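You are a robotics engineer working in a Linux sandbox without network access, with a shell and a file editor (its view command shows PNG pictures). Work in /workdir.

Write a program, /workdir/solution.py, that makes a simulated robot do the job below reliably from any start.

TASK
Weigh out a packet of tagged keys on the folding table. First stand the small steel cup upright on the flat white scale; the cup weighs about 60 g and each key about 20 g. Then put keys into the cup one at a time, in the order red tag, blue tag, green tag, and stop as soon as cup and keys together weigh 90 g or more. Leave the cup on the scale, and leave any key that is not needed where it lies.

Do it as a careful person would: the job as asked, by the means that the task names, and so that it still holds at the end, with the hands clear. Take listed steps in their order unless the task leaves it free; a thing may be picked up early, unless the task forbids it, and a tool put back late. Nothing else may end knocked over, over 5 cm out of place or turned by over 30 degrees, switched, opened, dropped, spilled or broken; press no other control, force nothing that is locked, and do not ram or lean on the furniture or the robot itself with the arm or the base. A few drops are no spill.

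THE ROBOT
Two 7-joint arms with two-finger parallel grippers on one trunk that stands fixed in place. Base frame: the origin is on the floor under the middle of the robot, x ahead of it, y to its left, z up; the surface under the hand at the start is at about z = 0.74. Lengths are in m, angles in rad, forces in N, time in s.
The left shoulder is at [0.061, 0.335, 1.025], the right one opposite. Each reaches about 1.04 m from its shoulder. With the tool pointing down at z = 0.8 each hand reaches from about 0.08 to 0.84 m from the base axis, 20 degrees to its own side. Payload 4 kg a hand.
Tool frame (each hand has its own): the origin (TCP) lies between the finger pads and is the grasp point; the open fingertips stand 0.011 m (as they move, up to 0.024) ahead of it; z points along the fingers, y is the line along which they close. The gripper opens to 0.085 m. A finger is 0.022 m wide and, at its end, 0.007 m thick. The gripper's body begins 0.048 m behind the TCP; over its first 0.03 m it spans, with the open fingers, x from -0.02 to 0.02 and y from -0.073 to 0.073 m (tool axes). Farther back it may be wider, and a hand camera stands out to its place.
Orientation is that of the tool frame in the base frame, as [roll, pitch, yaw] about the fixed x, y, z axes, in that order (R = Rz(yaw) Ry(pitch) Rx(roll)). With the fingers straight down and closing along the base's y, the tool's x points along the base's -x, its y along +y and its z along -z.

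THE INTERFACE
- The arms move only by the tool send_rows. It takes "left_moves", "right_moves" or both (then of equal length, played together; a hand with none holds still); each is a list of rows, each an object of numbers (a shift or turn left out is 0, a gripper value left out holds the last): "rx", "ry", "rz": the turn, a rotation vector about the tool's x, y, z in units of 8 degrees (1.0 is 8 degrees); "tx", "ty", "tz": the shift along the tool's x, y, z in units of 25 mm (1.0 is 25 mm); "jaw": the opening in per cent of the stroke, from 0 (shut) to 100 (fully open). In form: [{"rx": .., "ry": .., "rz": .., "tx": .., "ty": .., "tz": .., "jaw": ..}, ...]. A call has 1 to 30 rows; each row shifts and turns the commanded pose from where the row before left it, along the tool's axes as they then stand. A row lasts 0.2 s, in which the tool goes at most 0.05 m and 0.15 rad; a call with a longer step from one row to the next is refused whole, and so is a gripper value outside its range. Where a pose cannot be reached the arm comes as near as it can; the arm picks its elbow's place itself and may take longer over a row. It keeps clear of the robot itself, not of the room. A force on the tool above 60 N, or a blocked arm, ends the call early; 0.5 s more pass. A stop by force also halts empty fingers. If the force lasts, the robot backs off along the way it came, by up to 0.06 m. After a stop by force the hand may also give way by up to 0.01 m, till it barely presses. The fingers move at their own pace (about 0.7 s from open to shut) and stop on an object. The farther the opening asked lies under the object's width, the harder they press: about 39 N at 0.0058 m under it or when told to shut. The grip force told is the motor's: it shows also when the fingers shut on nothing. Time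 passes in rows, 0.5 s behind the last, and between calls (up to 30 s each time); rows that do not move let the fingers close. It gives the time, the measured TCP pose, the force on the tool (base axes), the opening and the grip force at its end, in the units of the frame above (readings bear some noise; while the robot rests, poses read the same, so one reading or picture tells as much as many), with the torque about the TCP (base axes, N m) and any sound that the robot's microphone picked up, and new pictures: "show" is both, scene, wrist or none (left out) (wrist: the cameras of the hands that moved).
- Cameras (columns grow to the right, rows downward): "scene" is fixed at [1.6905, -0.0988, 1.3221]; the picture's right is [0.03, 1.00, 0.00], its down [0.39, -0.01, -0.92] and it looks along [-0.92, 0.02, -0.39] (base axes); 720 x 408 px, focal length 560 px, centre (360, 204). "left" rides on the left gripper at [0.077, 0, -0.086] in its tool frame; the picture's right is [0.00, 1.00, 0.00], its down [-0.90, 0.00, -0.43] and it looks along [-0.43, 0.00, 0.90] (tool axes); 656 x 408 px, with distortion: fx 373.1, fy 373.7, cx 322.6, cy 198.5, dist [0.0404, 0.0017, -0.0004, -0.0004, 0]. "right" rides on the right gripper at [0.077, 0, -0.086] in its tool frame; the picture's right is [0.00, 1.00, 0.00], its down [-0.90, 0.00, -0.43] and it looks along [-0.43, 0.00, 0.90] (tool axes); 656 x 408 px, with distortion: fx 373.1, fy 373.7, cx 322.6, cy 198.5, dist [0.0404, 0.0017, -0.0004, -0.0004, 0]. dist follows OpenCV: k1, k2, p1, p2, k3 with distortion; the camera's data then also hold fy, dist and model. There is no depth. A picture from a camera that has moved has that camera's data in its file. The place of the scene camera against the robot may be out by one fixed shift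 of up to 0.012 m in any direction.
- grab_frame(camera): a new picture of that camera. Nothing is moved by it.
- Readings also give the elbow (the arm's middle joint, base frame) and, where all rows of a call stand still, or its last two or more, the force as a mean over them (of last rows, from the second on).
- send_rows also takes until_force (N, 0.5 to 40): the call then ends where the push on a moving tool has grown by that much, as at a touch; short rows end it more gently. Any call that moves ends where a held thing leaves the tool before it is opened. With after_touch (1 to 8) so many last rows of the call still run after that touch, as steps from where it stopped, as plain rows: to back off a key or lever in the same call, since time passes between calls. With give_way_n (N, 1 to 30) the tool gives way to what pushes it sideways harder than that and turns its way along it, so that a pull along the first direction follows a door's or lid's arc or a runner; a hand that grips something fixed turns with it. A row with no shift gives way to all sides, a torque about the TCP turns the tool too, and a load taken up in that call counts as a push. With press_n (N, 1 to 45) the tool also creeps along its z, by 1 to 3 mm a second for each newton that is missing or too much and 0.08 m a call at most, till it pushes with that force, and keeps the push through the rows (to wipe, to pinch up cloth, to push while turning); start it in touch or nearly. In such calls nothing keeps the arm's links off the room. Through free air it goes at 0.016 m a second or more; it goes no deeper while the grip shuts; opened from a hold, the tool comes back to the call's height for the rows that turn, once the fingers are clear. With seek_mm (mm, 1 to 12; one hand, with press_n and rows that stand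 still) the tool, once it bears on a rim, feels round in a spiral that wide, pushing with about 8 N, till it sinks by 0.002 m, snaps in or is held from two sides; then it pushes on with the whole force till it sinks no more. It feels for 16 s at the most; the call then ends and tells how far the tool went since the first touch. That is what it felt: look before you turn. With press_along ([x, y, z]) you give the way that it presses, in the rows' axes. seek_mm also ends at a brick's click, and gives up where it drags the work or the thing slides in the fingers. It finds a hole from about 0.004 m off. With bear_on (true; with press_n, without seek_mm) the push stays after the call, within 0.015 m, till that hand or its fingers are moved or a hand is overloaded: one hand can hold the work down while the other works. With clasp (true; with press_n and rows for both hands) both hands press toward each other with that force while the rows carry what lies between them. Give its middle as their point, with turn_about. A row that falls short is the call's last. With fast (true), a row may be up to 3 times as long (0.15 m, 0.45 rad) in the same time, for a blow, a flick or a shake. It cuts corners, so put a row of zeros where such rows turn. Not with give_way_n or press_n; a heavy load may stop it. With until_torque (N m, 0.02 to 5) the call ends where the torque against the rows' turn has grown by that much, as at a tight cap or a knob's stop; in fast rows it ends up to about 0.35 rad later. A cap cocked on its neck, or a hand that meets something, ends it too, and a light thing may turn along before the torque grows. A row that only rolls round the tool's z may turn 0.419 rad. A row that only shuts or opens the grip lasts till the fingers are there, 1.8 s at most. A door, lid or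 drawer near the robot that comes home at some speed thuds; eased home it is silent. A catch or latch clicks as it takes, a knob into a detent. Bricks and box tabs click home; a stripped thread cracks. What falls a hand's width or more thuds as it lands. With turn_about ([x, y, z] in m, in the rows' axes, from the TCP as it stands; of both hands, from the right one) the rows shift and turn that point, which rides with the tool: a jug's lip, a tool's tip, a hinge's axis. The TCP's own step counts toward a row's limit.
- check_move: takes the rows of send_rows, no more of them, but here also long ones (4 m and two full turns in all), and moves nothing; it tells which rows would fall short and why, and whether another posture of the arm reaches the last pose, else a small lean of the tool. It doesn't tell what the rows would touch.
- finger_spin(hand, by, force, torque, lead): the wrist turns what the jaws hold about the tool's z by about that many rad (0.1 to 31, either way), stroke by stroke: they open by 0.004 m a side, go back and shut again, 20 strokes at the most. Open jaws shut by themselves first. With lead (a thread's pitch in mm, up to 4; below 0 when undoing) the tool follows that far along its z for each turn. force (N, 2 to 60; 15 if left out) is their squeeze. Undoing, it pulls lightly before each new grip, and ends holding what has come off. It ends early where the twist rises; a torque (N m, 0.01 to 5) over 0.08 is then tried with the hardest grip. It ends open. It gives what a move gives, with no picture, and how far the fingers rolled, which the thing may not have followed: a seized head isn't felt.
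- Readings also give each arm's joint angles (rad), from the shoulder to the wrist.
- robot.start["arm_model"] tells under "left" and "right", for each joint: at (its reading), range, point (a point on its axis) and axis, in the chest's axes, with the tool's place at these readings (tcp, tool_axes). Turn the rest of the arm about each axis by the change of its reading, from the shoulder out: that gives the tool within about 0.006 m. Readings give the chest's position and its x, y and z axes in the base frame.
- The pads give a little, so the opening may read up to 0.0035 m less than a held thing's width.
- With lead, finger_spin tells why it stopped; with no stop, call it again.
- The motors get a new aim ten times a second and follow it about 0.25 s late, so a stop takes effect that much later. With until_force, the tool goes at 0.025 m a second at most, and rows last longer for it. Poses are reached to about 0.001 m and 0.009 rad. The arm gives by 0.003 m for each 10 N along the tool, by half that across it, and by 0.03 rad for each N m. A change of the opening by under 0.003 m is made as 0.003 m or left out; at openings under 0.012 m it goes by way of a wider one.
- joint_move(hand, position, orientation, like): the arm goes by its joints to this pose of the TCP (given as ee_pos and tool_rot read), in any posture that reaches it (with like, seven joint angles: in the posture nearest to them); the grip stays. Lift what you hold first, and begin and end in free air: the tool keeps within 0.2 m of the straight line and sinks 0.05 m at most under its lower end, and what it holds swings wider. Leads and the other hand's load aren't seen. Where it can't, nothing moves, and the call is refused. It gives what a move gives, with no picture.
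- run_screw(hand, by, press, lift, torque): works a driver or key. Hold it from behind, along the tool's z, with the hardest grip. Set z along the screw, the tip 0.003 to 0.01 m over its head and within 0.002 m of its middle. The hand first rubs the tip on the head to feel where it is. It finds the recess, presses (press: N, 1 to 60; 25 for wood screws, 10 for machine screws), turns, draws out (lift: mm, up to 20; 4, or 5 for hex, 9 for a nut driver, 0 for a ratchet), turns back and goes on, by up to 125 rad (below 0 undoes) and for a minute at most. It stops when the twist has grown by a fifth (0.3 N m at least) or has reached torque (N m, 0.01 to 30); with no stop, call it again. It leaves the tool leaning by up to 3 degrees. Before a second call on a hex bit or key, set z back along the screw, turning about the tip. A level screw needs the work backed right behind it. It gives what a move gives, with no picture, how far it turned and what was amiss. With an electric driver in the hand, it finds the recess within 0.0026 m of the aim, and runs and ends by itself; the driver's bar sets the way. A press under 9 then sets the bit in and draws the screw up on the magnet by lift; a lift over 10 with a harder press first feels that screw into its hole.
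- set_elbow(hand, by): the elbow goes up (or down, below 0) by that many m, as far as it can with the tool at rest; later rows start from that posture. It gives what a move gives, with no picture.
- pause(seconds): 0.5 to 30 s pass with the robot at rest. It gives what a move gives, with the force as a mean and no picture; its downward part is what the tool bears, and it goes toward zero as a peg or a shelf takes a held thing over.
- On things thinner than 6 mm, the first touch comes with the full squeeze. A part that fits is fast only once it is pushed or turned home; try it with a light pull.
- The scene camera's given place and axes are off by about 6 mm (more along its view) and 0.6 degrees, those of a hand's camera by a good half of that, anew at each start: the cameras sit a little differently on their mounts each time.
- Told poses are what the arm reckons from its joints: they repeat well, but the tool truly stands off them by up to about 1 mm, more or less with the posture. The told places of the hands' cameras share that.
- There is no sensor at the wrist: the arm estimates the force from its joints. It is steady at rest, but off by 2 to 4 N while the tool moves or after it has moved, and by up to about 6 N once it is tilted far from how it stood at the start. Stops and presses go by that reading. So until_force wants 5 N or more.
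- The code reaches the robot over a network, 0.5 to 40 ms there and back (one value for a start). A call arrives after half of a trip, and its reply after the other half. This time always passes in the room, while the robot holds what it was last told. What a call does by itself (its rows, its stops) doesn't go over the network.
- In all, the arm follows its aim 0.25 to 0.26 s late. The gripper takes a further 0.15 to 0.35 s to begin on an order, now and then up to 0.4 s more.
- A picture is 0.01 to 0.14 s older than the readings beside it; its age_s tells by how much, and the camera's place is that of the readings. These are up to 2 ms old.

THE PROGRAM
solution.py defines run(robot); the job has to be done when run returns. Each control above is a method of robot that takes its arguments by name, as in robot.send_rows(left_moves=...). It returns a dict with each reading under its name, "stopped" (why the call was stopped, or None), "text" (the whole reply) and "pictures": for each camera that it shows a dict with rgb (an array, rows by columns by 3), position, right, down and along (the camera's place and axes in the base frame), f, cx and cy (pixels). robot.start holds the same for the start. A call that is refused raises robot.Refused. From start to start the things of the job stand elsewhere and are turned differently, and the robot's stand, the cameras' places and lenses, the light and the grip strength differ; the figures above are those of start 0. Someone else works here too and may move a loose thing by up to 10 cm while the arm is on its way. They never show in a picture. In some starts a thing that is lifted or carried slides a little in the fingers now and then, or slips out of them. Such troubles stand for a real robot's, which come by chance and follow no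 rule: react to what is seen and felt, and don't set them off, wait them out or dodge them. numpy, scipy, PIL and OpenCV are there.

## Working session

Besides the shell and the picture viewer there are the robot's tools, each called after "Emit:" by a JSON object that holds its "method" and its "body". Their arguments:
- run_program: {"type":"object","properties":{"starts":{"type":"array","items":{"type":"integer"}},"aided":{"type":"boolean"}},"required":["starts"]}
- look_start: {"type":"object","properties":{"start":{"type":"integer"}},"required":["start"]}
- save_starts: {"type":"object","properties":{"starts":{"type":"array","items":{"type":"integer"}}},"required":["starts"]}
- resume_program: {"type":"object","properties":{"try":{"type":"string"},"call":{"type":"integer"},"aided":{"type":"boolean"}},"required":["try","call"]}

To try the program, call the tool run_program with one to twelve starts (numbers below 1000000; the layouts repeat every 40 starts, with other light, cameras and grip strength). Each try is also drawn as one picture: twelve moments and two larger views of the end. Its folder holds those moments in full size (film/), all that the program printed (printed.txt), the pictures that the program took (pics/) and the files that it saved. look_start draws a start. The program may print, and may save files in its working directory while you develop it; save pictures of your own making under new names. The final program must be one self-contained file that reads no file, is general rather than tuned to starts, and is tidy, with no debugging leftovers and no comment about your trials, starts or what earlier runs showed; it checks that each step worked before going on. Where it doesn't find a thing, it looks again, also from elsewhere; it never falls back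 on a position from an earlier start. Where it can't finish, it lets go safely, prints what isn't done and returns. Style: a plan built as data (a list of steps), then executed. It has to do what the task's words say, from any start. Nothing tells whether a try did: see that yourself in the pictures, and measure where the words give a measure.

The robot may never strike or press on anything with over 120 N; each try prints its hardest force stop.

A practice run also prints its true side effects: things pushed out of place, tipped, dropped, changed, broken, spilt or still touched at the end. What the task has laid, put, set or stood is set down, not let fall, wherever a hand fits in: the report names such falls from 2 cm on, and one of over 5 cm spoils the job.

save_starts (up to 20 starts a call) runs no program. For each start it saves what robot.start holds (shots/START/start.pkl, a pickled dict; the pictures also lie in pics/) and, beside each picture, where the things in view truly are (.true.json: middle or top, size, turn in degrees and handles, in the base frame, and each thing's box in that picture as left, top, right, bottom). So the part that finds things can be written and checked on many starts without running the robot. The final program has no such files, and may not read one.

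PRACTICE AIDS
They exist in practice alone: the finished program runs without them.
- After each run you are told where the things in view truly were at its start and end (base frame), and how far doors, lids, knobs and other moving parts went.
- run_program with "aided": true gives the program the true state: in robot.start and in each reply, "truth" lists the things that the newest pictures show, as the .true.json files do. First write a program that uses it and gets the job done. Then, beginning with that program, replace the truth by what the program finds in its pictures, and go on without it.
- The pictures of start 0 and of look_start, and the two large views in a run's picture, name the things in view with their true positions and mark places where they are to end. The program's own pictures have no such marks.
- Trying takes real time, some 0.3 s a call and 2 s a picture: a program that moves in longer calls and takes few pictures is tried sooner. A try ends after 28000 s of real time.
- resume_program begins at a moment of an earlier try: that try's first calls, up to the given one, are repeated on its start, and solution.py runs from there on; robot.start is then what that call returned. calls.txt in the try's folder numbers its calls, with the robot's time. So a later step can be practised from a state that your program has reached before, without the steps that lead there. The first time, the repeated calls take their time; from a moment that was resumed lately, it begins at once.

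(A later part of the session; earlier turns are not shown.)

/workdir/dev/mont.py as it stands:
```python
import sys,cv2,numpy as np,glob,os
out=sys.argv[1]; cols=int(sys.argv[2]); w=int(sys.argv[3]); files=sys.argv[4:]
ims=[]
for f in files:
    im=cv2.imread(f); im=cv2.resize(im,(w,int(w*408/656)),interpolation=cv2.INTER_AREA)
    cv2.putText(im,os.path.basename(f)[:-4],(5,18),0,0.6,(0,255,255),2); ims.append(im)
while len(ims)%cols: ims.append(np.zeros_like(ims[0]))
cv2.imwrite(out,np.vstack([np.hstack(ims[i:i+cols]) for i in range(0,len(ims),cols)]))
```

View /workdir/view/m1.png

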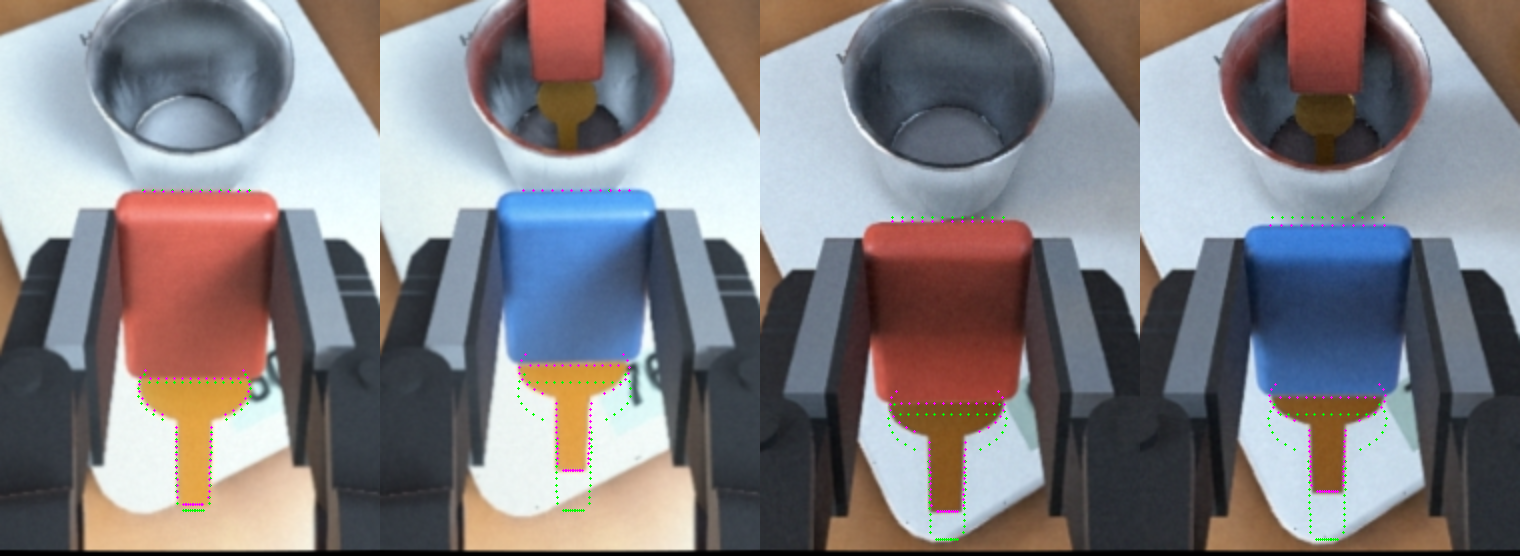

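Emit:
{"method": "run_program", "body": {"starts": [25,26,27,28,29,30,31,32,33,34,35,36]}}

```text
start 25: the program ran to its end; ended at 192 s after 113 calls; force stops 0; side effects: none; picture: runs/010_start25/film.png
truly, at the start (base frame, m): steel cup middle [0.75, -0.3, 0.787], turned -90.0 degrees; packing scale pan top [0.788, -0.07, 0.758], turned -90.0 degrees; house key with tag middle [0.579, -0.091, 0.744], turned -59.0 degrees; house key with tag middle [0.654, 0.137, 0.744], turned 78.0 degrees; white kettle lid middle [0.553, -0.371, 0.963], turned to -0.0 degrees (shut 0.0, open 82.0); white kettle middle [0.527, -0.361, 0.862], turned 160.0 degrees; house key with tag middle [0.494, -0.02, 0.744], turned -90.0 degrees; white kettle switch middle [0.538, -0.262, 0.786], turned to 0.0 degrees (shut 0.0, open 14.0); kettle base middle [0.557, -0.371, 0.759], turned 160.0 degrees; kettle base plug middle [0.7, -0.538, 0.93], turned 180.0 degrees; kettle base cord middle [0.648, -0.499, 0.824]; wicker tray middle [0.62, -0.365, 0.767], turned -90.0 degrees; packing scale tare button middle [0.684, -0.125, 0.759], slid to -0.0 (shut 0.0, open 0.002)
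truly, at the end (base frame, m): steel cup middle [0.787, -0.072, 0.797], turned -20.0 degrees; packing scale pan top [0.788, -0.07, 0.758], turned -90.0 degrees; house key with tag middle [0.792, -0.077, 0.807], turned -120.0 degrees; house key with tag middle [0.785, -0.073, 0.808], turned -121.0 degrees; white kettle lid middle [0.553, -0.371, 0.963], turned to -0.0 degrees (shut 0.0, open 82.0); white kettle middle [0.527, -0.361, 0.862], turned 160.0 degrees; white kettle switch middle [0.538, -0.262, 0.786], turned to 0.0 degrees (shut 0.0, open 14.0); kettle base middle [0.557, -0.371, 0.759], turned 160.0 degrees; kettle base plug middle [0.7, -0.538, 0.93], turned 180.0 degrees; kettle base cord middle [0.648, -0.499, 0.824]; wicker tray middle [0.62, -0.365, 0.767], turned -90.0 degrees
truly, parts that move: white kettle lid turns from 0 (shut) to 82 (open) degrees: -0 at the start, -0 to -0 on the way, -0 at the end; white kettle switch turns from 0 (shut) to 14 (open) degrees: 0 at the start, 0 to 0 on the way, 0 at the end; packing scale tare button slides from 0 (shut) to 2 (open) mm: -0 at the start, -0 to -0 on the way, -0 at the end
The cup with 0 keys weighs 60 g.
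Setback in 'put the red key in the cup, if it is needed': it is no longer where it was
The cup with 1 keys weighs 76 g.
The cup with 2 keys weighs 92 g.

start 26: the program ran to its end; ended at 212 s after 133 calls; force stops 0; side effects: none; picture: runs/010_start26/film.png
truly, at the start (base frame, m): steel cup middle [0.85, -0.3, 0.787], turned -90.0 degrees; packing scale pan top [0.888, -0.07, 0.758], turned -90.0 degrees; house key with tag middle [0.617, -0.09, 0.744], turned -105.0 degrees; house key with tag middle [0.681, 0.057, 0.744], turned -47.0 degrees; white kettle lid middle [0.653, -0.371, 0.963], turned to -0.0 degrees (shut 0.0, open 82.0); house key with tag middle [0.594, -0.02, 0.744], turned -90.0 degrees; white kettle middle [0.627, -0.361, 0.862], turned 160.0 degrees; white kettle switch middle [0.638, -0.262, 0.786], turned to 0.0 degrees (shut 0.0, open 14.0)
truly, at the end (base frame, m): steel cup middle [0.887, -0.068, 0.797], turned -21.0 degrees; packing scale pan top [0.888, -0.07, 0.758], turned -90.0 degrees; house key with tag middle [0.892, -0.069, 0.806], turned -111.0 degrees; house key with tag middle [0.885, -0.068, 0.808], turned -112.0 degrees; white kettle lid middle [0.653, -0.371, 0.963], turned to -0.0 degrees (shut 0.0, open 82.0); white kettle middle [0.627, -0.361, 0.862], turned 160.0 degrees; white kettle switch middle [0.638, -0.262, 0.786], turned to 0.0 degrees (shut 0.0, open 14.0)
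truly, parts that move: white kettle lid turns from 0 (shut) to 82 (open) degrees: -0 at the start, -0 to -0 on the way, -0 at the end; white kettle switch turns from 0 (shut) to 14 (open) degrees: 0 at the start, 0 to 0 on the way, 0 at the end; packing scale tare button slides from 0 (shut) to 2 (open) mm: -0 at the start, -0 to -0 on the way, -0 at the end
The cup with 0 keys weighs 60 g.
Setback in 'put the red key in the cup, if it is needed': it is no longer where it was
Setback in 'put the red key in the cup, if it is needed': the left hand was stopped in row 6 (left hand): the held thing left the tool; the commanded pose is now the measured one
The cup with 0 keys weighs 60 g.
The cup with 1 keys weighs 76 g.
The cup with 2 keys weighs 92 g.

start 27: the program ran to its end; ended at 174 s after 100 calls; force stops 0; side effects: none; picture: runs/010_start27/film.png
truly, at the start (base frame, m): steel cup middle [0.8, -0.35, 0.787], turned -90.0 degrees; packing scale pan top [0.838, -0.12, 0.758], turned -90.0 degrees; house key with tag middle [0.63, -0.13, 0.744], turned 113.0 degrees; house key with tag middle [0.637, 0.048, 0.744], turned 68.0 degrees; white kettle lid middle [0.603, -0.421, 0.963], turned to -0.0 degrees (shut 0.0, open 82.0); white kettle middle [0.577, -0.411, 0.862], turned 160.0 degrees; white kettle switch middle [0.588, -0.312, 0.786], turned to 0.0 degrees (shut 0.0, open 14.0); kettle base middle [0.607, -0.421, 0.759], turned 160.0 degrees; wicker tray middle [0.67, -0.415, 0.767], turned -90.0 degrees; kettle base plug middle [0.75, -0.588, 0.93], turned 180.0 degrees; kettle base cord middle [0.698, -0.549, 0.824]; house key with tag middle [0.544, -0.07, 0.744], turned -90.0 degrees
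truly, at the end (base frame, m): steel cup middle [0.84, -0.123, 0.797], turned -24.0 degrees; packing scale pan top [0.838, -0.12, 0.758], turned -90.0 degrees; house key with tag middle [0.845, -0.123, 0.806], turned -115.0 degrees; house key with tag middle [0.839, -0.117, 0.809], turned -98.0 degrees; white kettle lid middle [0.603, -0.421, 0.963], turned to -0.0 degrees (shut 0.0, open 82.0); white kettle middle [0.577, -0.411, 0.862], turned 160.0 degrees; white kettle switch middle [0.588, -0.312, 0.786], turned to 0.0 degrees (shut 0.0, open 14.0); kettle base middle [0.607, -0.421, 0.759], turned 160.0 degrees
truly, parts that move: white kettle lid turns from 0 (shut) to 82 (open) degrees: -0 at the start, -0 to -0 on the way, -0 at the end; white kettle switch turns from 0 (shut) to 14 (open) degrees: 0 at the start, 0 to 0 on the way, 0 at the end; packing scale tare button slides from 0 (shut) to 2 (open) mm: -0 at the start, -0 to -0 on the way, -0 at the end
The cup with 0 keys weighs 60 g.
The cup with 1 keys weighs 76 g.
The cup with 2 keys weighs 92 g.

start 28: the program ran to its end; ended at 162 s after 97 calls; force stops 0; side effects: none; picture: runs/010_start28/film.png
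truly, at the start (base frame, m): steel cup middle [0.75, -0.3, 0.787], turned -90.0 degrees; packing scale pan top [0.788, -0.07, 0.758], turned -90.0 degrees; house key with tag middle [0.55, -0.104, 0.744], turned 175.0 degrees; house key with tag middle [0.554, 0.064, 0.744], turned 122.0 degrees; white kettle lid middle [0.553, -0.371, 0.963], turned to -0.0 degrees (shut 0.0, open 82.0); house key with tag middle [0.494, -0.02, 0.744], turned -90.0 degrees; white kettle middle [0.527, -0.361, 0.862], turned 160.0 degrees; white kettle switch middle [0.538, -0.262, 0.786], turned to 0.0 degrees (shut 0.0, open 14.0); kettle base middle [0.557, -0.371, 0.759], turned 160.0 degrees; packing scale tare button middle [0.684, -0.125, 0.759], slid to -0.0 (shut 0.0, open 0.002); wicker tray middle [0.62, -0.365, 0.767], turned -90.0 degrees
truly, at the end (base frame, m): steel cup middle [0.786, -0.075, 0.797], turned -31.0 degrees; packing scale pan top [0.788, -0.07, 0.758], turned -90.0 degrees; house key with tag middle [0.791, -0.077, 0.806], turned -121.0 degrees; house key with tag middle [0.785, -0.074, 0.81], turned -121.0 degrees; white kettle lid middle [0.553, -0.371, 0.963], turned to -0.0 degrees (shut 0.0, open 82.0); white kettle middle [0.527, -0.361, 0.862], turned 160.0 degrees; white kettle switch middle [0.538, -0.262, 0.786], turned to 0.0 degrees (shut 0.0, open 14.0); kettle base middle [0.557, -0.371, 0.759], turned 160.0 degrees; kettle base plug middle [0.7, -0.538, 0.93], turned 180.0 degrees; kettle base cord middle [0.648, -0.499, 0.824]; wicker tray middle [0.62, -0.365, 0.767], turned -90.0 degrees
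truly, parts that move: white kettle lid turns from 0 (shut) to 82 (open) degrees: -0 at the start, -0 to -0 on the way, -0 at the end; white kettle switch turns from 0 (shut) to 14 (open) degrees: 0 at the start, 0 to 0 on the way, 0 at the end; packing scale tare button slides from 0 (shut) to 2 (open) mm: -0 at the start, -0 to -0 on the way, -0 at the end
The cup with 0 keys weighs 60 g.
The cup with 1 keys weighs 76 g.
The cup with 2 keys weighs 92 g.

start 29: the program ran to its end; ended at 170 s after 102 calls; force stops 0; side effects: none; picture: runs/010_start29/film.png
truly, at the start (base frame, m): steel cup middle [0.75, -0.35, 0.787], turned -90.0 degrees; packing scale pan top [0.788, -0.12, 0.758], turned -90.0 degrees; house key with tag middle [0.628, -0.182, 0.744], turned 0.0 degrees; house key with tag middle [0.722, 0.008, 0.744], turned 106.0 degrees; white kettle lid middle [0.553, -0.421, 0.963], turned to -0.0 degrees (shut 0.0, open 82.0); white kettle middle [0.527, -0.411, 0.862], turned 160.0 degrees; white kettle switch middle [0.538, -0.312, 0.786], turned to 0.0 degrees (shut 0.0, open 14.0); kettle base middle [0.557, -0.421, 0.759], turned 160.0 degrees; wicker tray middle [0.62, -0.415, 0.767], turned -90.0 degrees; kettle base plug middle [0.7, -0.588, 0.93], turned 180.0 degrees; kettle base cord middle [0.648, -0.549, 0.824]; house key with tag middle [0.494, -0.07, 0.744], turned -90.0 degrees; packing scale tare button middle [0.684, -0.175, 0.759], slid to -0.0 (shut 0.0, open 0.002)
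truly, at the end (base frame, m): steel cup middle [0.788, -0.117, 0.797], turned -33.0 degrees; packing scale pan top [0.788, -0.12, 0.758], turned -90.0 degrees; house key with tag middle [0.793, -0.119, 0.806], turned -123.0 degrees; house key with tag middle [0.787, -0.115, 0.808], turned -123.0 degrees; white kettle lid middle [0.553, -0.421, 0.963], turned to -0.0 degrees (shut 0.0, open 82.0); white kettle middle [0.527, -0.411, 0.862], turned 160.0 degrees; white kettle switch middle [0.538, -0.312, 0.786], turned to 0.0 degrees (shut 0.0, open 14.0); kettle base middle [0.557, -0.421, 0.759], turned 160.0 degrees
truly, parts that move: white kettle lid turns from 0 (shut) to 82 (open) degrees: -0 at the start, -0 to -0 on the way, -0 at the end; white kettle switch turns from 0 (shut) to 14 (open) degrees: 0 at the start, 0 to 0 on the way, 0 at the end; packing scale tare button slides from 0 (shut) to 2 (open) mm: -0 at the start, -0 to -0 on the way, -0 at the end
The cup with 0 keys weighs 60 g.
The cup with 1 keys weighs 76 g.
The cup with 2 keys weighs 92 g.

start 30: the program ran to its end; ended at 138 s after 83 calls; force stops 0; side effects: none; picture: runs/010_start30/film.png
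truly, at the start (base frame, m): steel cup middle [0.8, -0.3, 0.787], turned -90.0 degrees; packing scale pan top [0.838, -0.07, 0.758], turned -90.0 degrees; house key with tag middle [0.622, -0.124, 0.744], turned 113.0 degrees; house key with tag middle [0.671, 0.094, 0.744], turned 154.0 degrees; white kettle lid middle [0.603, -0.371, 0.963], turned to -0.0 degrees (shut 0.0, open 82.0); white kettle middle [0.577, -0.361, 0.862], turned 160.0 degrees; white kettle switch middle [0.588, -0.262, 0.786], turned to 0.0 degrees (shut 0.0, open 14.0); kettle base middle [0.607, -0.371, 0.759], turned 160.0 degrees; house key with tag middle [0.544, -0.02, 0.744], turned -90.0 degrees; kettle base plug middle [0.75, -0.538, 0.93], turned 180.0 degrees; kettle base cord middle [0.698, -0.499, 0.824]; wicker tray middle [0.67, -0.365, 0.767], turned -90.0 degrees
truly, at the end (base frame, m): steel cup middle [0.84, -0.067, 0.797], turned -21.0 degrees; packing scale pan top [0.838, -0.07, 0.758], turned -90.0 degrees; house key with tag middle [0.584, -0.165, 0.744], turned 116.0 degrees; house key with tag middle [0.671, 0.094, 0.744], turned 154.0 degrees; white kettle lid middle [0.603, -0.371, 0.963], turned to -0.0 degrees (shut 0.0, open 82.0); white kettle middle [0.577, -0.361, 0.862], turned 160.0 degrees; white kettle switch middle [0.588, -0.262, 0.786], turned to 0.0 degrees (shut 0.0, open 14.0); kettle base middle [0.607, -0.371, 0.759], turned 160.0 degrees
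truly, parts that move: white kettle lid turns from 0 (shut) to 82 (open) degrees: -0 at the start, -0 to -0 on the way, -0 at the end; white kettle switch turns from 0 (shut) to 14 (open) degrees: 0 at the start, 0 to 0 on the way, 0 at the end; packing scale tare button slides from 0 (shut) to 2 (open) mm: -0 at the start, -0 to -0 on the way, -0 at the end
The cup with 0 keys weighs 60 g.
Setback in 'put the red key in the cup, if it is needed': it is no longer where it was
Setback in 'put the red key in the cup, if it is needed': no hand can get at it
Setback in 'put the red key in the cup, if it is needed': no hand can get at it
Setback in 'put the red key in the cup, if it is needed': no hand can get at it
Setback in 'put the red key in the cup, if it is needed': no hand can get at it
Setback in 'put the red key in the cup, if it is needed': no hand can get at it
Setback in 'put the red key in the cup, if it is needed': no hand can get at it
Setback in 'put the red key in the cup, if it is needed': no hand can get at it
Not done: put the red key in the cup, if it is needed; put the blue key in the cup, if it is needed; put the green key in the cup, if it is needed

start 31: the program ran to its end; ended at 181 s after 110 calls; force stops 0; side effects: none; picture: runs/010_start31/film.png
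truly, at the start (base frame, m): steel cup middle [0.75, -0.3, 0.787], turned -90.0 degrees; packing scale pan top [0.788, -0.07, 0.758], turned -90.0 degrees; house key with tag middle [0.517, -0.13, 0.744], turned -134.0 degrees; house key with tag middle [0.585, 0.044, 0.744], turned -15.0 degrees; white kettle lid middle [0.553, -0.37, 0.963], turned to -0.0 degrees (shut 0.0, open 82.0); white kettle middle [0.527, -0.36, 0.862], turned 160.0 degrees; white kettle switch middle [0.538, -0.261, 0.786], turned to 0.0 degrees (shut 0.0, open 14.0); kettle base middle [0.557, -0.371, 0.759], turned 160.0 degrees; wicker tray middle [0.62, -0.365, 0.767], turned -90.0 degrees; kettle base plug middle [0.7, -0.538, 0.93], turned -180.0 degrees; kettle base cord middle [0.648, -0.498, 0.824]; house key with tag middle [0.494, -0.02, 0.744], turned -90.0 degrees; packing scale tare button middle [0.684, -0.125, 0.759], slid to -0.0 (shut 0.0, open 0.002)
truly, at the end (base frame, m): steel cup middle [0.798, -0.077, 0.797], turned -29.0 degrees; packing scale pan top [0.788, -0.07, 0.758], turned -90.0 degrees; house key with tag middle [0.802, -0.08, 0.806], turned -119.0 degrees; house key with tag middle [0.796, -0.077, 0.808], turned -119.0 degrees; white kettle lid middle [0.553, -0.37, 0.963], turned to -0.0 degrees (shut 0.0, open 82.0); white kettle middle [0.527, -0.36, 0.862], turned 160.0 degrees; white kettle switch middle [0.538, -0.261, 0.786], turned to 0.0 degrees (shut 0.0, open 14.0); kettle base middle [0.557, -0.371, 0.759], turned 160.0 degrees; kettle base plug middle [0.7, -0.538, 0.93], turned -180.0 degrees; kettle base cord middle [0.648, -0.498, 0.824]; wicker tray middle [0.62, -0.365, 0.767], turned -90.0 degrees
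truly, parts that move: white kettle lid turns from 0 (shut) to 82 (open) degrees: -0 at the start, -0 to -0 on the way, -0 at the end; white kettle switch turns from 0 (shut) to 14 (open) degrees: 0 at the start, 0 to 0 on the way, 0 at the end; packing scale tare button slides from 0 (shut) to 2 (open) mm: -0 at the start, -0 to -0 on the way, -0 at the end
The cup with 0 keys weighs 60 g.
The cup with 1 keys weighs 76 g.
Setback in 'put the blue key in the cup, if it is needed': it is no longer where it was
The cup with 2 keys weighs 92 g.

start 32: the program ran to its end; ended at 166 s after 99 calls; force stops 0; side effects: none; picture: runs/010_start32/film.png
truly, at the start (base frame, m): steel cup middle [0.75, -0.35, 0.787], turned -90.0 degrees; packing scale pan top [0.788, -0.12, 0.758], turned -90.0 degrees; house key with tag middle [0.59, -0.087, 0.744], turned -162.0 degrees; house key with tag middle [0.655, 0.046, 0.744], turned 94.0 degrees; white kettle lid middle [0.553, -0.421, 0.963], turned to -0.0 degrees (shut 0.0, open 82.0); white kettle middle [0.527, -0.411, 0.862], turned 160.0 degrees; white kettle switch middle [0.538, -0.312, 0.786], turned to 0.0 degrees (shut 0.0, open 14.0); kettle base middle [0.557, -0.421, 0.759], turned 160.0 degrees; house key with tag middle [0.494, -0.07, 0.744], turned -90.0 degrees; wicker tray middle [0.62, -0.415, 0.767], turned -90.0 degrees; kettle base cord middle [0.648, -0.549, 0.824]; kettle base plug middle [0.7, -0.588, 0.93], turned 180.0 degrees; packing scale tare button middle [0.684, -0.175, 0.759], slid to -0.0 (shut 0.0, open 0.002)
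truly, at the end (base frame, m): steel cup middle [0.788, -0.122, 0.797], turned -34.0 degrees; packing scale pan top [0.788, -0.12, 0.758], turned -90.0 degrees; house key with tag middle [0.794, -0.125, 0.807], turned -125.0 degrees; house key with tag middle [0.789, -0.119, 0.808], turned -122.0 degrees; white kettle lid middle [0.553, -0.421, 0.963], turned to -0.0 degrees (shut 0.0, open 82.0); white kettle middle [0.527, -0.411, 0.862], turned 160.0 degrees; white kettle switch middle [0.538, -0.312, 0.786], turned to 0.0 degrees (shut 0.0, open 14.0); kettle base middle [0.557, -0.421, 0.759], turned 160.0 degrees
truly, parts that move: white kettle lid turns from 0 (shut) to 82 (open) degrees: -0 at the start, -0 to -0 on the way, -0 at the end; white kettle switch turns from 0 (shut) to 14 (open) degrees: 0 at the start, 0 to 0 on the way, 0 at the end; packing scale tare button slides from 0 (shut) to 2 (open) mm: -0 at the start, -0 to -0 on the way, -0 at the end
The cup with 0 keys weighs 60 g.
The cup with 1 keys weighs 76 g.
The cup with 2 keys weighs 92 g.

start 33: the program ran to its end; ended at 167 s after 99 calls; force stops 0; side effects: none; picture: runs/010_start33/film.png
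truly, at the start (base frame, m): steel cup middle [0.8, -0.35, 0.787], turned -90.0 degrees; packing scale pan top [0.838, -0.12, 0.758], turned -90.0 degrees; house key with tag middle [0.668, -0.118, 0.744], turned -4.0 degrees; house key with tag middle [0.658, 0.043, 0.744], turned -20.0 degrees; white kettle lid middle [0.603, -0.421, 0.963], turned to -0.0 degrees (shut 0.0, open 82.0); white kettle middle [0.577, -0.411, 0.862], turned 160.0 degrees; white kettle switch middle [0.588, -0.312, 0.786], turned to 0.0 degrees (shut 0.0, open 14.0); kettle base middle [0.607, -0.421, 0.759], turned 160.0 degrees; kettle base cord middle [0.698, -0.549, 0.824]; kettle base plug middle [0.75, -0.588, 0.93], turned 180.0 degrees; wicker tray middle [0.67, -0.415, 0.767], turned -90.0 degrees; house key with tag middle [0.544, -0.07, 0.744], turned -90.0 degrees; packing scale tare button middle [0.734, -0.175, 0.759], slid to -0.0 (shut 0.0, open 0.002)
truly, at the end (base frame, m): steel cup middle [0.84, -0.123, 0.797], turned -56.0 degrees; packing scale pan top [0.838, -0.12, 0.758], turned -90.0 degrees; house key with tag middle [0.846, -0.125, 0.807], turned -121.0 degrees; house key with tag middle [0.839, -0.122, 0.808], turned -120.0 degrees; white kettle lid middle [0.603, -0.421, 0.963], turned to -0.0 degrees (shut 0.0, open 82.0); white kettle middle [0.577, -0.411, 0.862], turned 160.0 degrees; white kettle switch middle [0.588, -0.312, 0.786], turned to 0.0 degrees (shut 0.0, open 14.0); kettle base middle [0.607, -0.421, 0.759], turned 160.0 degrees
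truly, parts that move: white kettle lid turns from 0 (shut) to 82 (open) degrees: -0 at the start, -0 to -0 on the way, -0 at the end; white kettle switch turns from 0 (shut) to 14 (open) degrees: 0 at the start, 0 to 0 on the way, 0 at the end; packing scale tare button slides from 0 (shut) to 2 (open) mm: -0 at the start, -0 to -0 on the way, -0 at the end
The cup with 0 keys weighs 60 g.
The cup with 1 keys weighs 76 g.
The cup with 2 keys weighs 92 g.

start 34: the program ran to its end; ended at 205 s after 122 calls; force stops 0; side effects: none; picture: runs/010_start34/film.png
truly, at the start (base frame, m): steel cup middle [0.85, -0.3, 0.787], turned -90.0 degrees; packing scale pan top [0.888, -0.07, 0.758], turned -90.0 degrees; house key with tag middle [0.691, -0.131, 0.744], turned 146.0 degrees; house key with tag middle [0.688, 0.108, 0.744], turned 172.0 degrees; white kettle lid middle [0.653, -0.37, 0.963], turned to -0.0 degrees (shut 0.0, open 82.0); white kettle middle [0.627, -0.36, 0.862], turned 160.0 degrees; white kettle switch middle [0.638, -0.261, 0.786], turned to 0.0 degrees (shut 0.0, open 14.0); house key with tag middle [0.594, -0.02, 0.744], turned -90.0 degrees; kettle base middle [0.657, -0.371, 0.759], turned 160.0 degrees
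truly, at the end (base frame, m): steel cup middle [0.891, -0.07, 0.797], turned -24.0 degrees; packing scale pan top [0.888, -0.07, 0.758], turned -90.0 degrees; house key with tag middle [0.895, -0.07, 0.806], turned -71.0 degrees; house key with tag middle [0.888, -0.075, 0.809], turned -90.0 degrees; white kettle lid middle [0.653, -0.37, 0.963], turned to -0.0 degrees (shut 0.0, open 82.0); white kettle middle [0.627, -0.36, 0.862], turned 160.0 degrees; white kettle switch middle [0.638, -0.261, 0.786], turned to 0.0 degrees (shut 0.0, open 14.0)
truly, parts that move: white kettle lid turns from 0 (shut) to 82 (open) degrees: -0 at the start, -0 to -0 on the way, -0 at the end; white kettle switch turns from 0 (shut) to 14 (open) degrees: 0 at the start, 0 to 0 on the way, 0 at the end; packing scale tare button slides from 0 (shut) to 2 (open) mm: -0 at the start, -0 to -0 on the way, -0 at the end
The cup with 0 keys weighs 60 g.
The cup with 1 keys weighs 76 g.
Setback in 'put the blue key in the cup, if it is needed': the left hand was stopped in row 8 (left hand): the held thing left the tool; the commanded pose is now the measured one
The cup with 1 keys weighs 76 g.
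The cup with 2 keys weighs 92 g.

start 35: the program ran to its end; ended at 170 s after 100 calls; force stops 0; side effects: none; picture: runs/010_start35/film.png
truly, at the start (base frame, m): steel cup middle [0.75, -0.3, 0.787], turned -90.0 degrees; packing scale pan top [0.788, -0.07, 0.758], turned -90.0 degrees; house key with tag middle [0.608, -0.068, 0.744], turned 14.0 degrees; house key with tag middle [0.557, 0.081, 0.744], turned 167.0 degrees; white kettle lid middle [0.553, -0.371, 0.963], turned to -0.0 degrees (shut 0.0, open 82.0); house key with tag middle [0.494, -0.02, 0.744], turned -90.0 degrees; white kettle middle [0.527, -0.361, 0.862], turned 160.0 degrees; white kettle switch middle [0.538, -0.262, 0.786], turned to 0.0 degrees (shut 0.0, open 14.0); packing scale tare button middle [0.684, -0.125, 0.759], slid to -0.0 (shut 0.0, open 0.002); packing scale middle [0.77, -0.07, 0.749], turned -90.0 degrees; kettle base middle [0.557, -0.371, 0.759], turned 160.0 degrees
truly, at the end (base frame, m): steel cup middle [0.786, -0.074, 0.797], turned -69.0 degrees; packing scale pan top [0.788, -0.07, 0.758], turned -90.0 degrees; house key with tag middle [0.792, -0.078, 0.807], turned -121.0 degrees; house key with tag middle [0.785, -0.073, 0.808], turned -121.0 degrees; white kettle lid middle [0.553, -0.371, 0.963], turned to -0.0 degrees (shut 0.0, open 82.0); white kettle middle [0.527, -0.361, 0.862], turned 160.0 degrees; white kettle switch middle [0.538, -0.262, 0.786], turned to 0.0 degrees (shut 0.0, open 14.0); kettle base middle [0.557, -0.371, 0.759], turned 160.0 degrees; kettle base plug middle [0.7, -0.538, 0.93], turned 180.0 degrees; kettle base cord middle [0.648, -0.499, 0.824]; wicker tray middle [0.62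, -0.365, 0.767], turned -90.0 degrees
truly, parts that move: white kettle lid turns from 0 (shut) to 82 (open) degrees: -0 at the start, -0 to -0 on the way, -0 at the end; white kettle switch turns from 0 (shut) to 14 (open) degrees: 0 at the start, 0 to 0 on the way, 0 at the end; packing scale tare button slides from 0 (shut) to 2 (open) mm: -0 at the start, -0 to -0 on the way, -0 at the end
The cup with 0 keys weighs 60 g.
The cup with 1 keys weighs 76 g.
The cup with 2 keys weighs 92 g.

start 36: the program ran to its end; ended at 198 s after 115 calls; force stops 0; side effects: none; picture: runs/010_start36/film.png
truly, at the start (base frame, m): steel cup middle [0.85, -0.3, 0.787], turned -90.0 degrees; packing scale pan top [0.888, -0.07, 0.758], turned -90.0 degrees; house key with tag middle [0.629, -0.138, 0.744], turned -21.0 degrees; house key with tag middle [0.701, 0.119, 0.744], turned 46.0 degrees; white kettle lid middle [0.653, -0.371, 0.963], turned to -0.0 degrees (shut 0.0, open 82.0); white kettle middle [0.627, -0.361, 0.862], turned 160.0 degrees; white kettle switch middle [0.638, -0.262, 0.786], turned to 0.0 degrees (shut 0.0, open 14.0); kettle base middle [0.657, -0.371, 0.759], turned 160.0 degrees; wicker tray middle [0.72, -0.365, 0.767], turned -90.0 degrees; house key with tag middle [0.594, -0.02, 0.744], turned -90.0 degrees; kettle base cord middle [0.748, -0.499, 0.824]; kettle base plug middle [0.8, -0.538, 0.93], turned 180.0 degrees
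truly, at the end (base frame, m): steel cup middle [0.888, -0.068, 0.797], turned -23.0 degrees; packing scale pan top [0.888, -0.07, 0.758], turned -90.0 degrees; house key with tag middle [0.892, -0.071, 0.806], turned -113.0 degrees; house key with tag middle [0.886, -0.068, 0.808], turned -114.0 degrees; white kettle lid middle [0.653, -0.371, 0.963], turned to -0.0 degrees (shut 0.0, open 82.0); white kettle middle [0.627, -0.361, 0.862], turned 160.0 degrees; white kettle switch middle [0.638, -0.262, 0.786], turned to 0.0 degrees (shut 0.0, open 14.0)
truly, parts that move: white kettle lid turns from 0 (shut) to 82 (open) degrees: -0 at the start, -0 to -0 on the way, -0 at the end; white kettle switch turns from 0 (shut) to 14 (open) degrees: 0 at the start, 0 to 0 on the way, 0 at the end; packing scale tare button slides from 0 (shut) to 2 (open) mm: -0 at the start, -0 to -0 on the way, -0 at the end
The cup with 0 keys weighs 60 g.
Setback in 'put the red key in the cup, if it is needed': it is no longer where it was
The cup with 1 keys weighs 76 g.
The cup with 2 keys weighs 92 g.
```

```bash
cd /workdir && ls runs/010_start30/pics/*.png | tail -6; tail -32 runs/010_start30/log.txt | head -14 | cut -c1-260; echo; grep -n -E "rim|feel|grip|plan|weigh" runs/010_start31/log.txt | head -8 | cut -c1-220; python3 dev/mont.py view/m1.png 3 560 $(ls runs/010_start30/pics/*.png | tail -3) $(ls runs/010_start31/pics/*.png | sed -n 14,16p)
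```

```text
runs/010_start30/pics/048_right.png
runs/010_start30/pics/059_right.png
runs/010_start30/pics/066_left.png
runs/010_start30/pics/070_left.png
runs/010_start30/pics/077_left.png
runs/010_start30/pics/082_left.png
    look left t=90.1
    take_key raised it is no longer where it was
    add_key raised it is no longer where it was
    recover DONE scale=[ 0.819  -0.0693  0.758 ] cup=[ 0.8396 -0.0676  0.836 ] keys={'blue': (array([0.6585, 0.0722, 0.74  ]), 64), 'green': (array([ 0.5733, -0.0204,  0.74  ]), -179)} packed={}
    run_to left t=98.3 p=[ 0.5537 -0.0957  0.9429] z=[ 0.41 -0.36 -0.84] gap=0.0372 elbow=[0.26 0.22 1.38] q=[ 0.52  0.59 -0.3   1.6   0.4   0.42 -0.32] miss=0.0010
    look left t=100.7
    seek_key DONE scale=[ 0.819  -0.0693  0.758 ] cup=[ 0.8396 -0.0676  0.836 ] keys={'blue': (array([0.6585, 0.0722, 0.74  ]), 64), 'green': (array([ 0.5731, -0.0201,  0.74  ]), -180), 'red': (array([ 0.5595, -0.1774,  0.74  ]), 24)} packed={}
plan left -11.78 [ 0.5691 -0.1628  0.7667] hold [0.0175 0.0014 0.0267] [-0.5736 -0.0714 -0.816 ] az -121 gap 0.056 roll 95
    run_to left t=108.8 p=[ 0.5693 -0.1632  0.8323] z=[-0.29 -0.5  -0.82] gap=0.0851 elbow=[0.42 0.17 1.18] q=[ 0.43  1.21 -0.3   0.69 -0.34  1.27 -1.32] miss=0.0013
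    look left t=111.2
    take_key raised no hand can get at it
    add_key raised no hand can get at it
    recover DONE scale=[ 0.819  -0.0693  0.758 ] cup=[ 0.8396 -0.0676  0.836 ] keys={'blue': (array([0.6585, 0.0722, 0.74  ]), 64), 'green': (array([ 0.5731, -0.0201,  0.74  ]), -180), 'red': (array([ 0.5585, -0.1789,  0.74  ]), 26)} packed={}
    take_key raised no hand can get at it

22:plan right -1.06 [ 0.7513 -0.3013  0.804 ] hold [-0.    -0.    -0.022] [ 0.5    0.    -0.866] az -40 gap 0.085 roll -43
29:rim [0.4118]
30:    grip right t=56.1 p=[ 0.7503 -0.3005  0.8043] z=[ 0.38 -0.32 -0.87] gap=0.0721 elbow=[ 0.39 -0.24  1.27] q=[ 0.28  0.95  0.13  1.3   0.53  0.64 -1.31]
34:    feel True right t=64.4 p=[ 0.79   -0.0732  0.8135] z=[ 0.47  0.17 -0.86] gap=0.0724 elbow=[ 0.42 -0.27  1.24] q=[ 0.18  1.04 -0.35  1.13  0.56  0.52 -0.35] left=[ 0.0011 -0.0004  0.0145]
39:    weigh DONE scale=[ 0.7705 -0.0708  0.758 ] cup=[ 0.7915 -0.0738  0.836 ] keys={'red': (array([ 0.5406, -0.1531,  0.74  ]), 137), 'blue': (array([0.5938, 0.0676, 0.74  ]), -105), 'green': (array([ 0.5236, -0.0243, 
40:plan left -2.07 [ 0.5435 -0.1558  0.7647] hold [-0.004  -0.      0.0247] [ 0.  0. -1.] az 0 gap 0.044 roll 2
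44:plan left -1.74 [ 0.5433 -0.1561  0.7647] hold [-0.009  -0.      0.0247] [ 0.  0. -1.] az 0 gap 0.044 roll 2
47:    feel True left t=91.4 p=[ 0.5428 -0.1562  0.7623] z=[-0.  0. -1.] gap=0.0444 elbow=[0.37 0.09 1.17] q=[ 0.68  1.22 -0.38  0.72  0.37  1.25 -0.18] left=[-0.0005 -0.0001  0.0115]
```

View /workdir/view/m1.png

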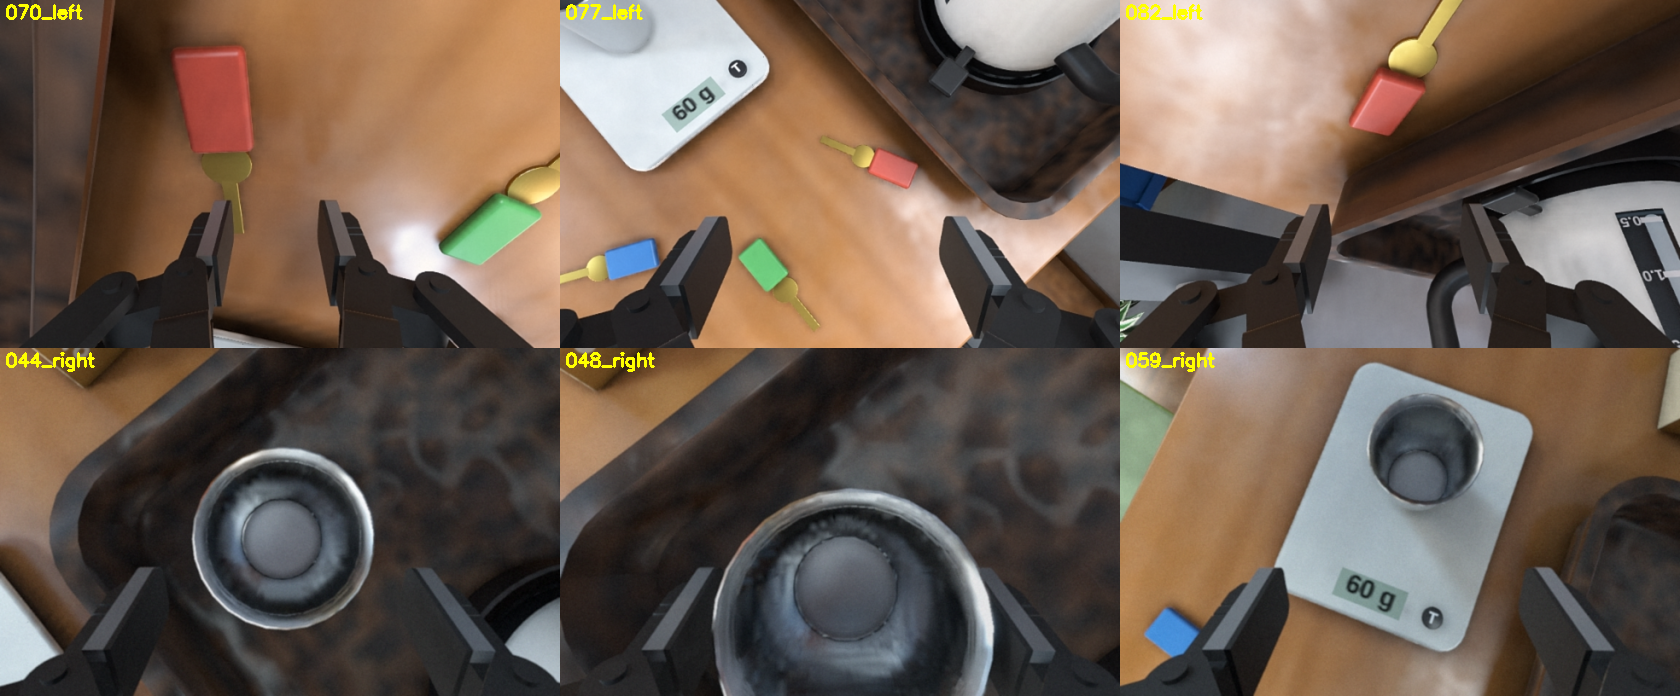

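```bash
cd /workdir && sed -n 47,95p runs/010_start31/log.txt | sed -E 's/ elbow=.*q=\[[^]]*\]//; s/keys=.*packed/packed/' | cut -c1-170
```

```text
    feel True left t=91.4 p=[ 0.5428 -0.1562  0.7623] z=[-0.  0. -1.] gap=0.0444 left=[-0.0005 -0.0001  0.0115]
    grip left t=93.5 p=[ 0.5431 -0.1561  0.7643] z=[-0. -0. -1.] gap=0.0280
    run_to left t=94.8 p=[ 0.5432 -0.1559  0.795 ] z=[-0. -0. -1.] gap=0.0280 miss=0.0010
    take_key DONE scale=[ 0.7705 -0.0708  0.758 ] cup=[ 0.7915 -0.0738  0.836 ] packed={}
    run_to left t=97.9 p=[ 0.688  -0.0174  0.9499] z=[ 0.67 -0.37 -0.65] gap=0.0280 miss=0.0025
    look left t=99.0
held [-0.0009  0.     -0.0029] True
    run_to left t=101.1 p=[ 0.7928 -0.0751  0.9497] z=[ 0.82 -0.46 -0.34] gap=0.0280 miss=0.0016
    run_to left t=102.6 p=[ 0.7883 -0.0717  0.8878] z=[ 0.82 -0.46 -0.34] gap=0.0280 miss=0.0020
    feel False left t=105.1 p=[ 0.7869 -0.0706  0.858 ] z=[ 0.82 -0.46 -0.35] gap=0.0280 left=[-0.0002  0.001   0.0011]
    run_to left t=108.1 p=[ 0.7545 -0.0522  0.9118] z=[ 0.82 -0.46 -0.35] gap=0.0381 miss=0.0006
    add_key DONE scale=[ 0.7705 -0.0708  0.758 ] cup=[ 0.7915 -0.074   0.836 ] packed={}
    run_to left t=110.0 p=[ 0.7068 -0.0457  0.9217] z=[ 0.47 -0.28 -0.84] gap=0.0381 miss=0.0009
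    look left t=112.7
    weigh DONE scale=[ 0.7695 -0.0701  0.758 ] cup=[ 0.7917 -0.0744  0.836 ] packed={'red': -0.5326589828873182}
plan left -0.13 [0.597  0.0797 0.7657] hold [-0.0125  0.      0.0257] [ 0.1736 -0.     -0.9848] az -105 gap 0.044 roll 101
    run_to left t=119.3 p=[0.5969 0.0796 0.8303] z=[-0.04 -0.17 -0.98] gap=0.0847 miss=0.0005
    look left t=122.3
plan left -0.13 [0.5959 0.0827 0.7657] hold [-0.0125  0.      0.0257] [ 0.1736 -0.     -0.9848] az -105 gap 0.044 roll 100
    run_to left t=124.4 p=[0.5963 0.0831 0.7894] z=[-0.05 -0.17 -0.98] gap=0.0437 miss=0.0009
    look left t=125.5
    take_key raised it is no longer where it was
    add_key raised it is no longer where it was
    recover DONE scale=[ 0.7695 -0.0701  0.758 ] cup=[ 0.7917 -0.0744  0.836 ] packed={'red': -0.5326589828873182}
    run_to left t=133.3 p=[0.5392 0.0965 0.9424] z=[ 0.49 -0.24 -0.84] gap=0.0437 miss=0.0012
    look left t=136.2
    seek_key DONE scale=[ 0.7695 -0.0701  0.758 ] cup=[ 0.7917 -0.0744  0.836 ] packed={'red': -0.5326589828873182}
plan left -0.13 [0.5919 0.1419 0.7657] hold [-0.0125  0.      0.0257] [ 0.1736 -0.     -0.9848] az -100 gap 0.044 roll 100
    run_to left t=142.3 p=[0.5917 0.142  0.8306] z=[-0.03 -0.17 -0.98] gap=0.0847 miss=0.0006
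    look left t=144.7
plan left -0.13 [0.5916 0.1419 0.7657] hold [-0.0125  0.      0.0257] [ 0.1736 -0.     -0.9848] az -100 gap 0.044 roll 100
    run_to left t=146.9 p=[0.5911 0.1426 0.7892] z=[-0.04 -0.17 -0.98] gap=0.0444 miss=0.0017
    look left t=148.0
    feel True left t=150.8 p=[0.5919 0.1425 0.7635] z=[-0.03 -0.17 -0.98] gap=0.0444 left=[0.0003 0.0006 0.0117]
    grip left t=153.2 p=[0.5915 0.1425 0.7661] z=[-0.03 -0.17 -0.98] gap=0.0280
    run_to left t=154.5 p=[0.5911 0.1423 0.796 ] z=[-0.03 -0.17 -0.98] gap=0.0280 miss=0.0007
    take_key DONE scale=[ 0.7695 -0.0701  0.758 ] cup=[ 0.7917 -0.0744  0.836 ] packed={'red': -0.5326589828873182}
    run_to left t=160.2 p=[ 0.689  -0.0179  0.949 ] z=[ 0.67 -0.37 -0.65] gap=0.0280 miss=0.0013
    look left t=161.3
held [-0.0019  0.     -0.0055] True
    run_to left t=163.3 p=[ 0.7903 -0.0725  0.9522] z=[ 0.75 -0.43 -0.5 ] gap=0.0280 miss=0.0013
    run_to left t=164.9 p=[ 0.7859 -0.0706  0.9004] z=[ 0.76 -0.43 -0.5 ] gap=0.0280 miss=0.0007
    feel False left t=167.2 p=[ 0.7844 -0.0694  0.8732] z=[ 0.76 -0.42 -0.5 ] gap=0.0280 left=[0.0002 0.0002 0.0007]
    run_to left t=170.9 p=[ 0.7536 -0.0526  0.9327] z=[ 0.75 -0.42 -0.51] gap=0.0381 miss=0.0009
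    add_key DONE scale=[ 0.7695 -0.0701  0.758 ] cup=[ 0.7927 -0.0744  0.836 ] packed={'red': -0.5326589828873182}
    run_to left t=172.4 p=[ 0.7063 -0.0452  0.921 ] z=[ 0.47 -0.28 -0.83] gap=0.0381 miss=0.0016
    look left t=174.8
    weigh DONE scale=[ 0.7695 -0.0703  0.758 ] cup=[ 0.7991 -0.0781  0.836 ] packed={'red': -0.5326589828873182, 'blue': -0.5323587228187125}
    run_to left t=181.4 p=[0.3632 0.335  1.1166] z=[ 0.  0. -1.] gap=0.0851 miss=0.0027
```

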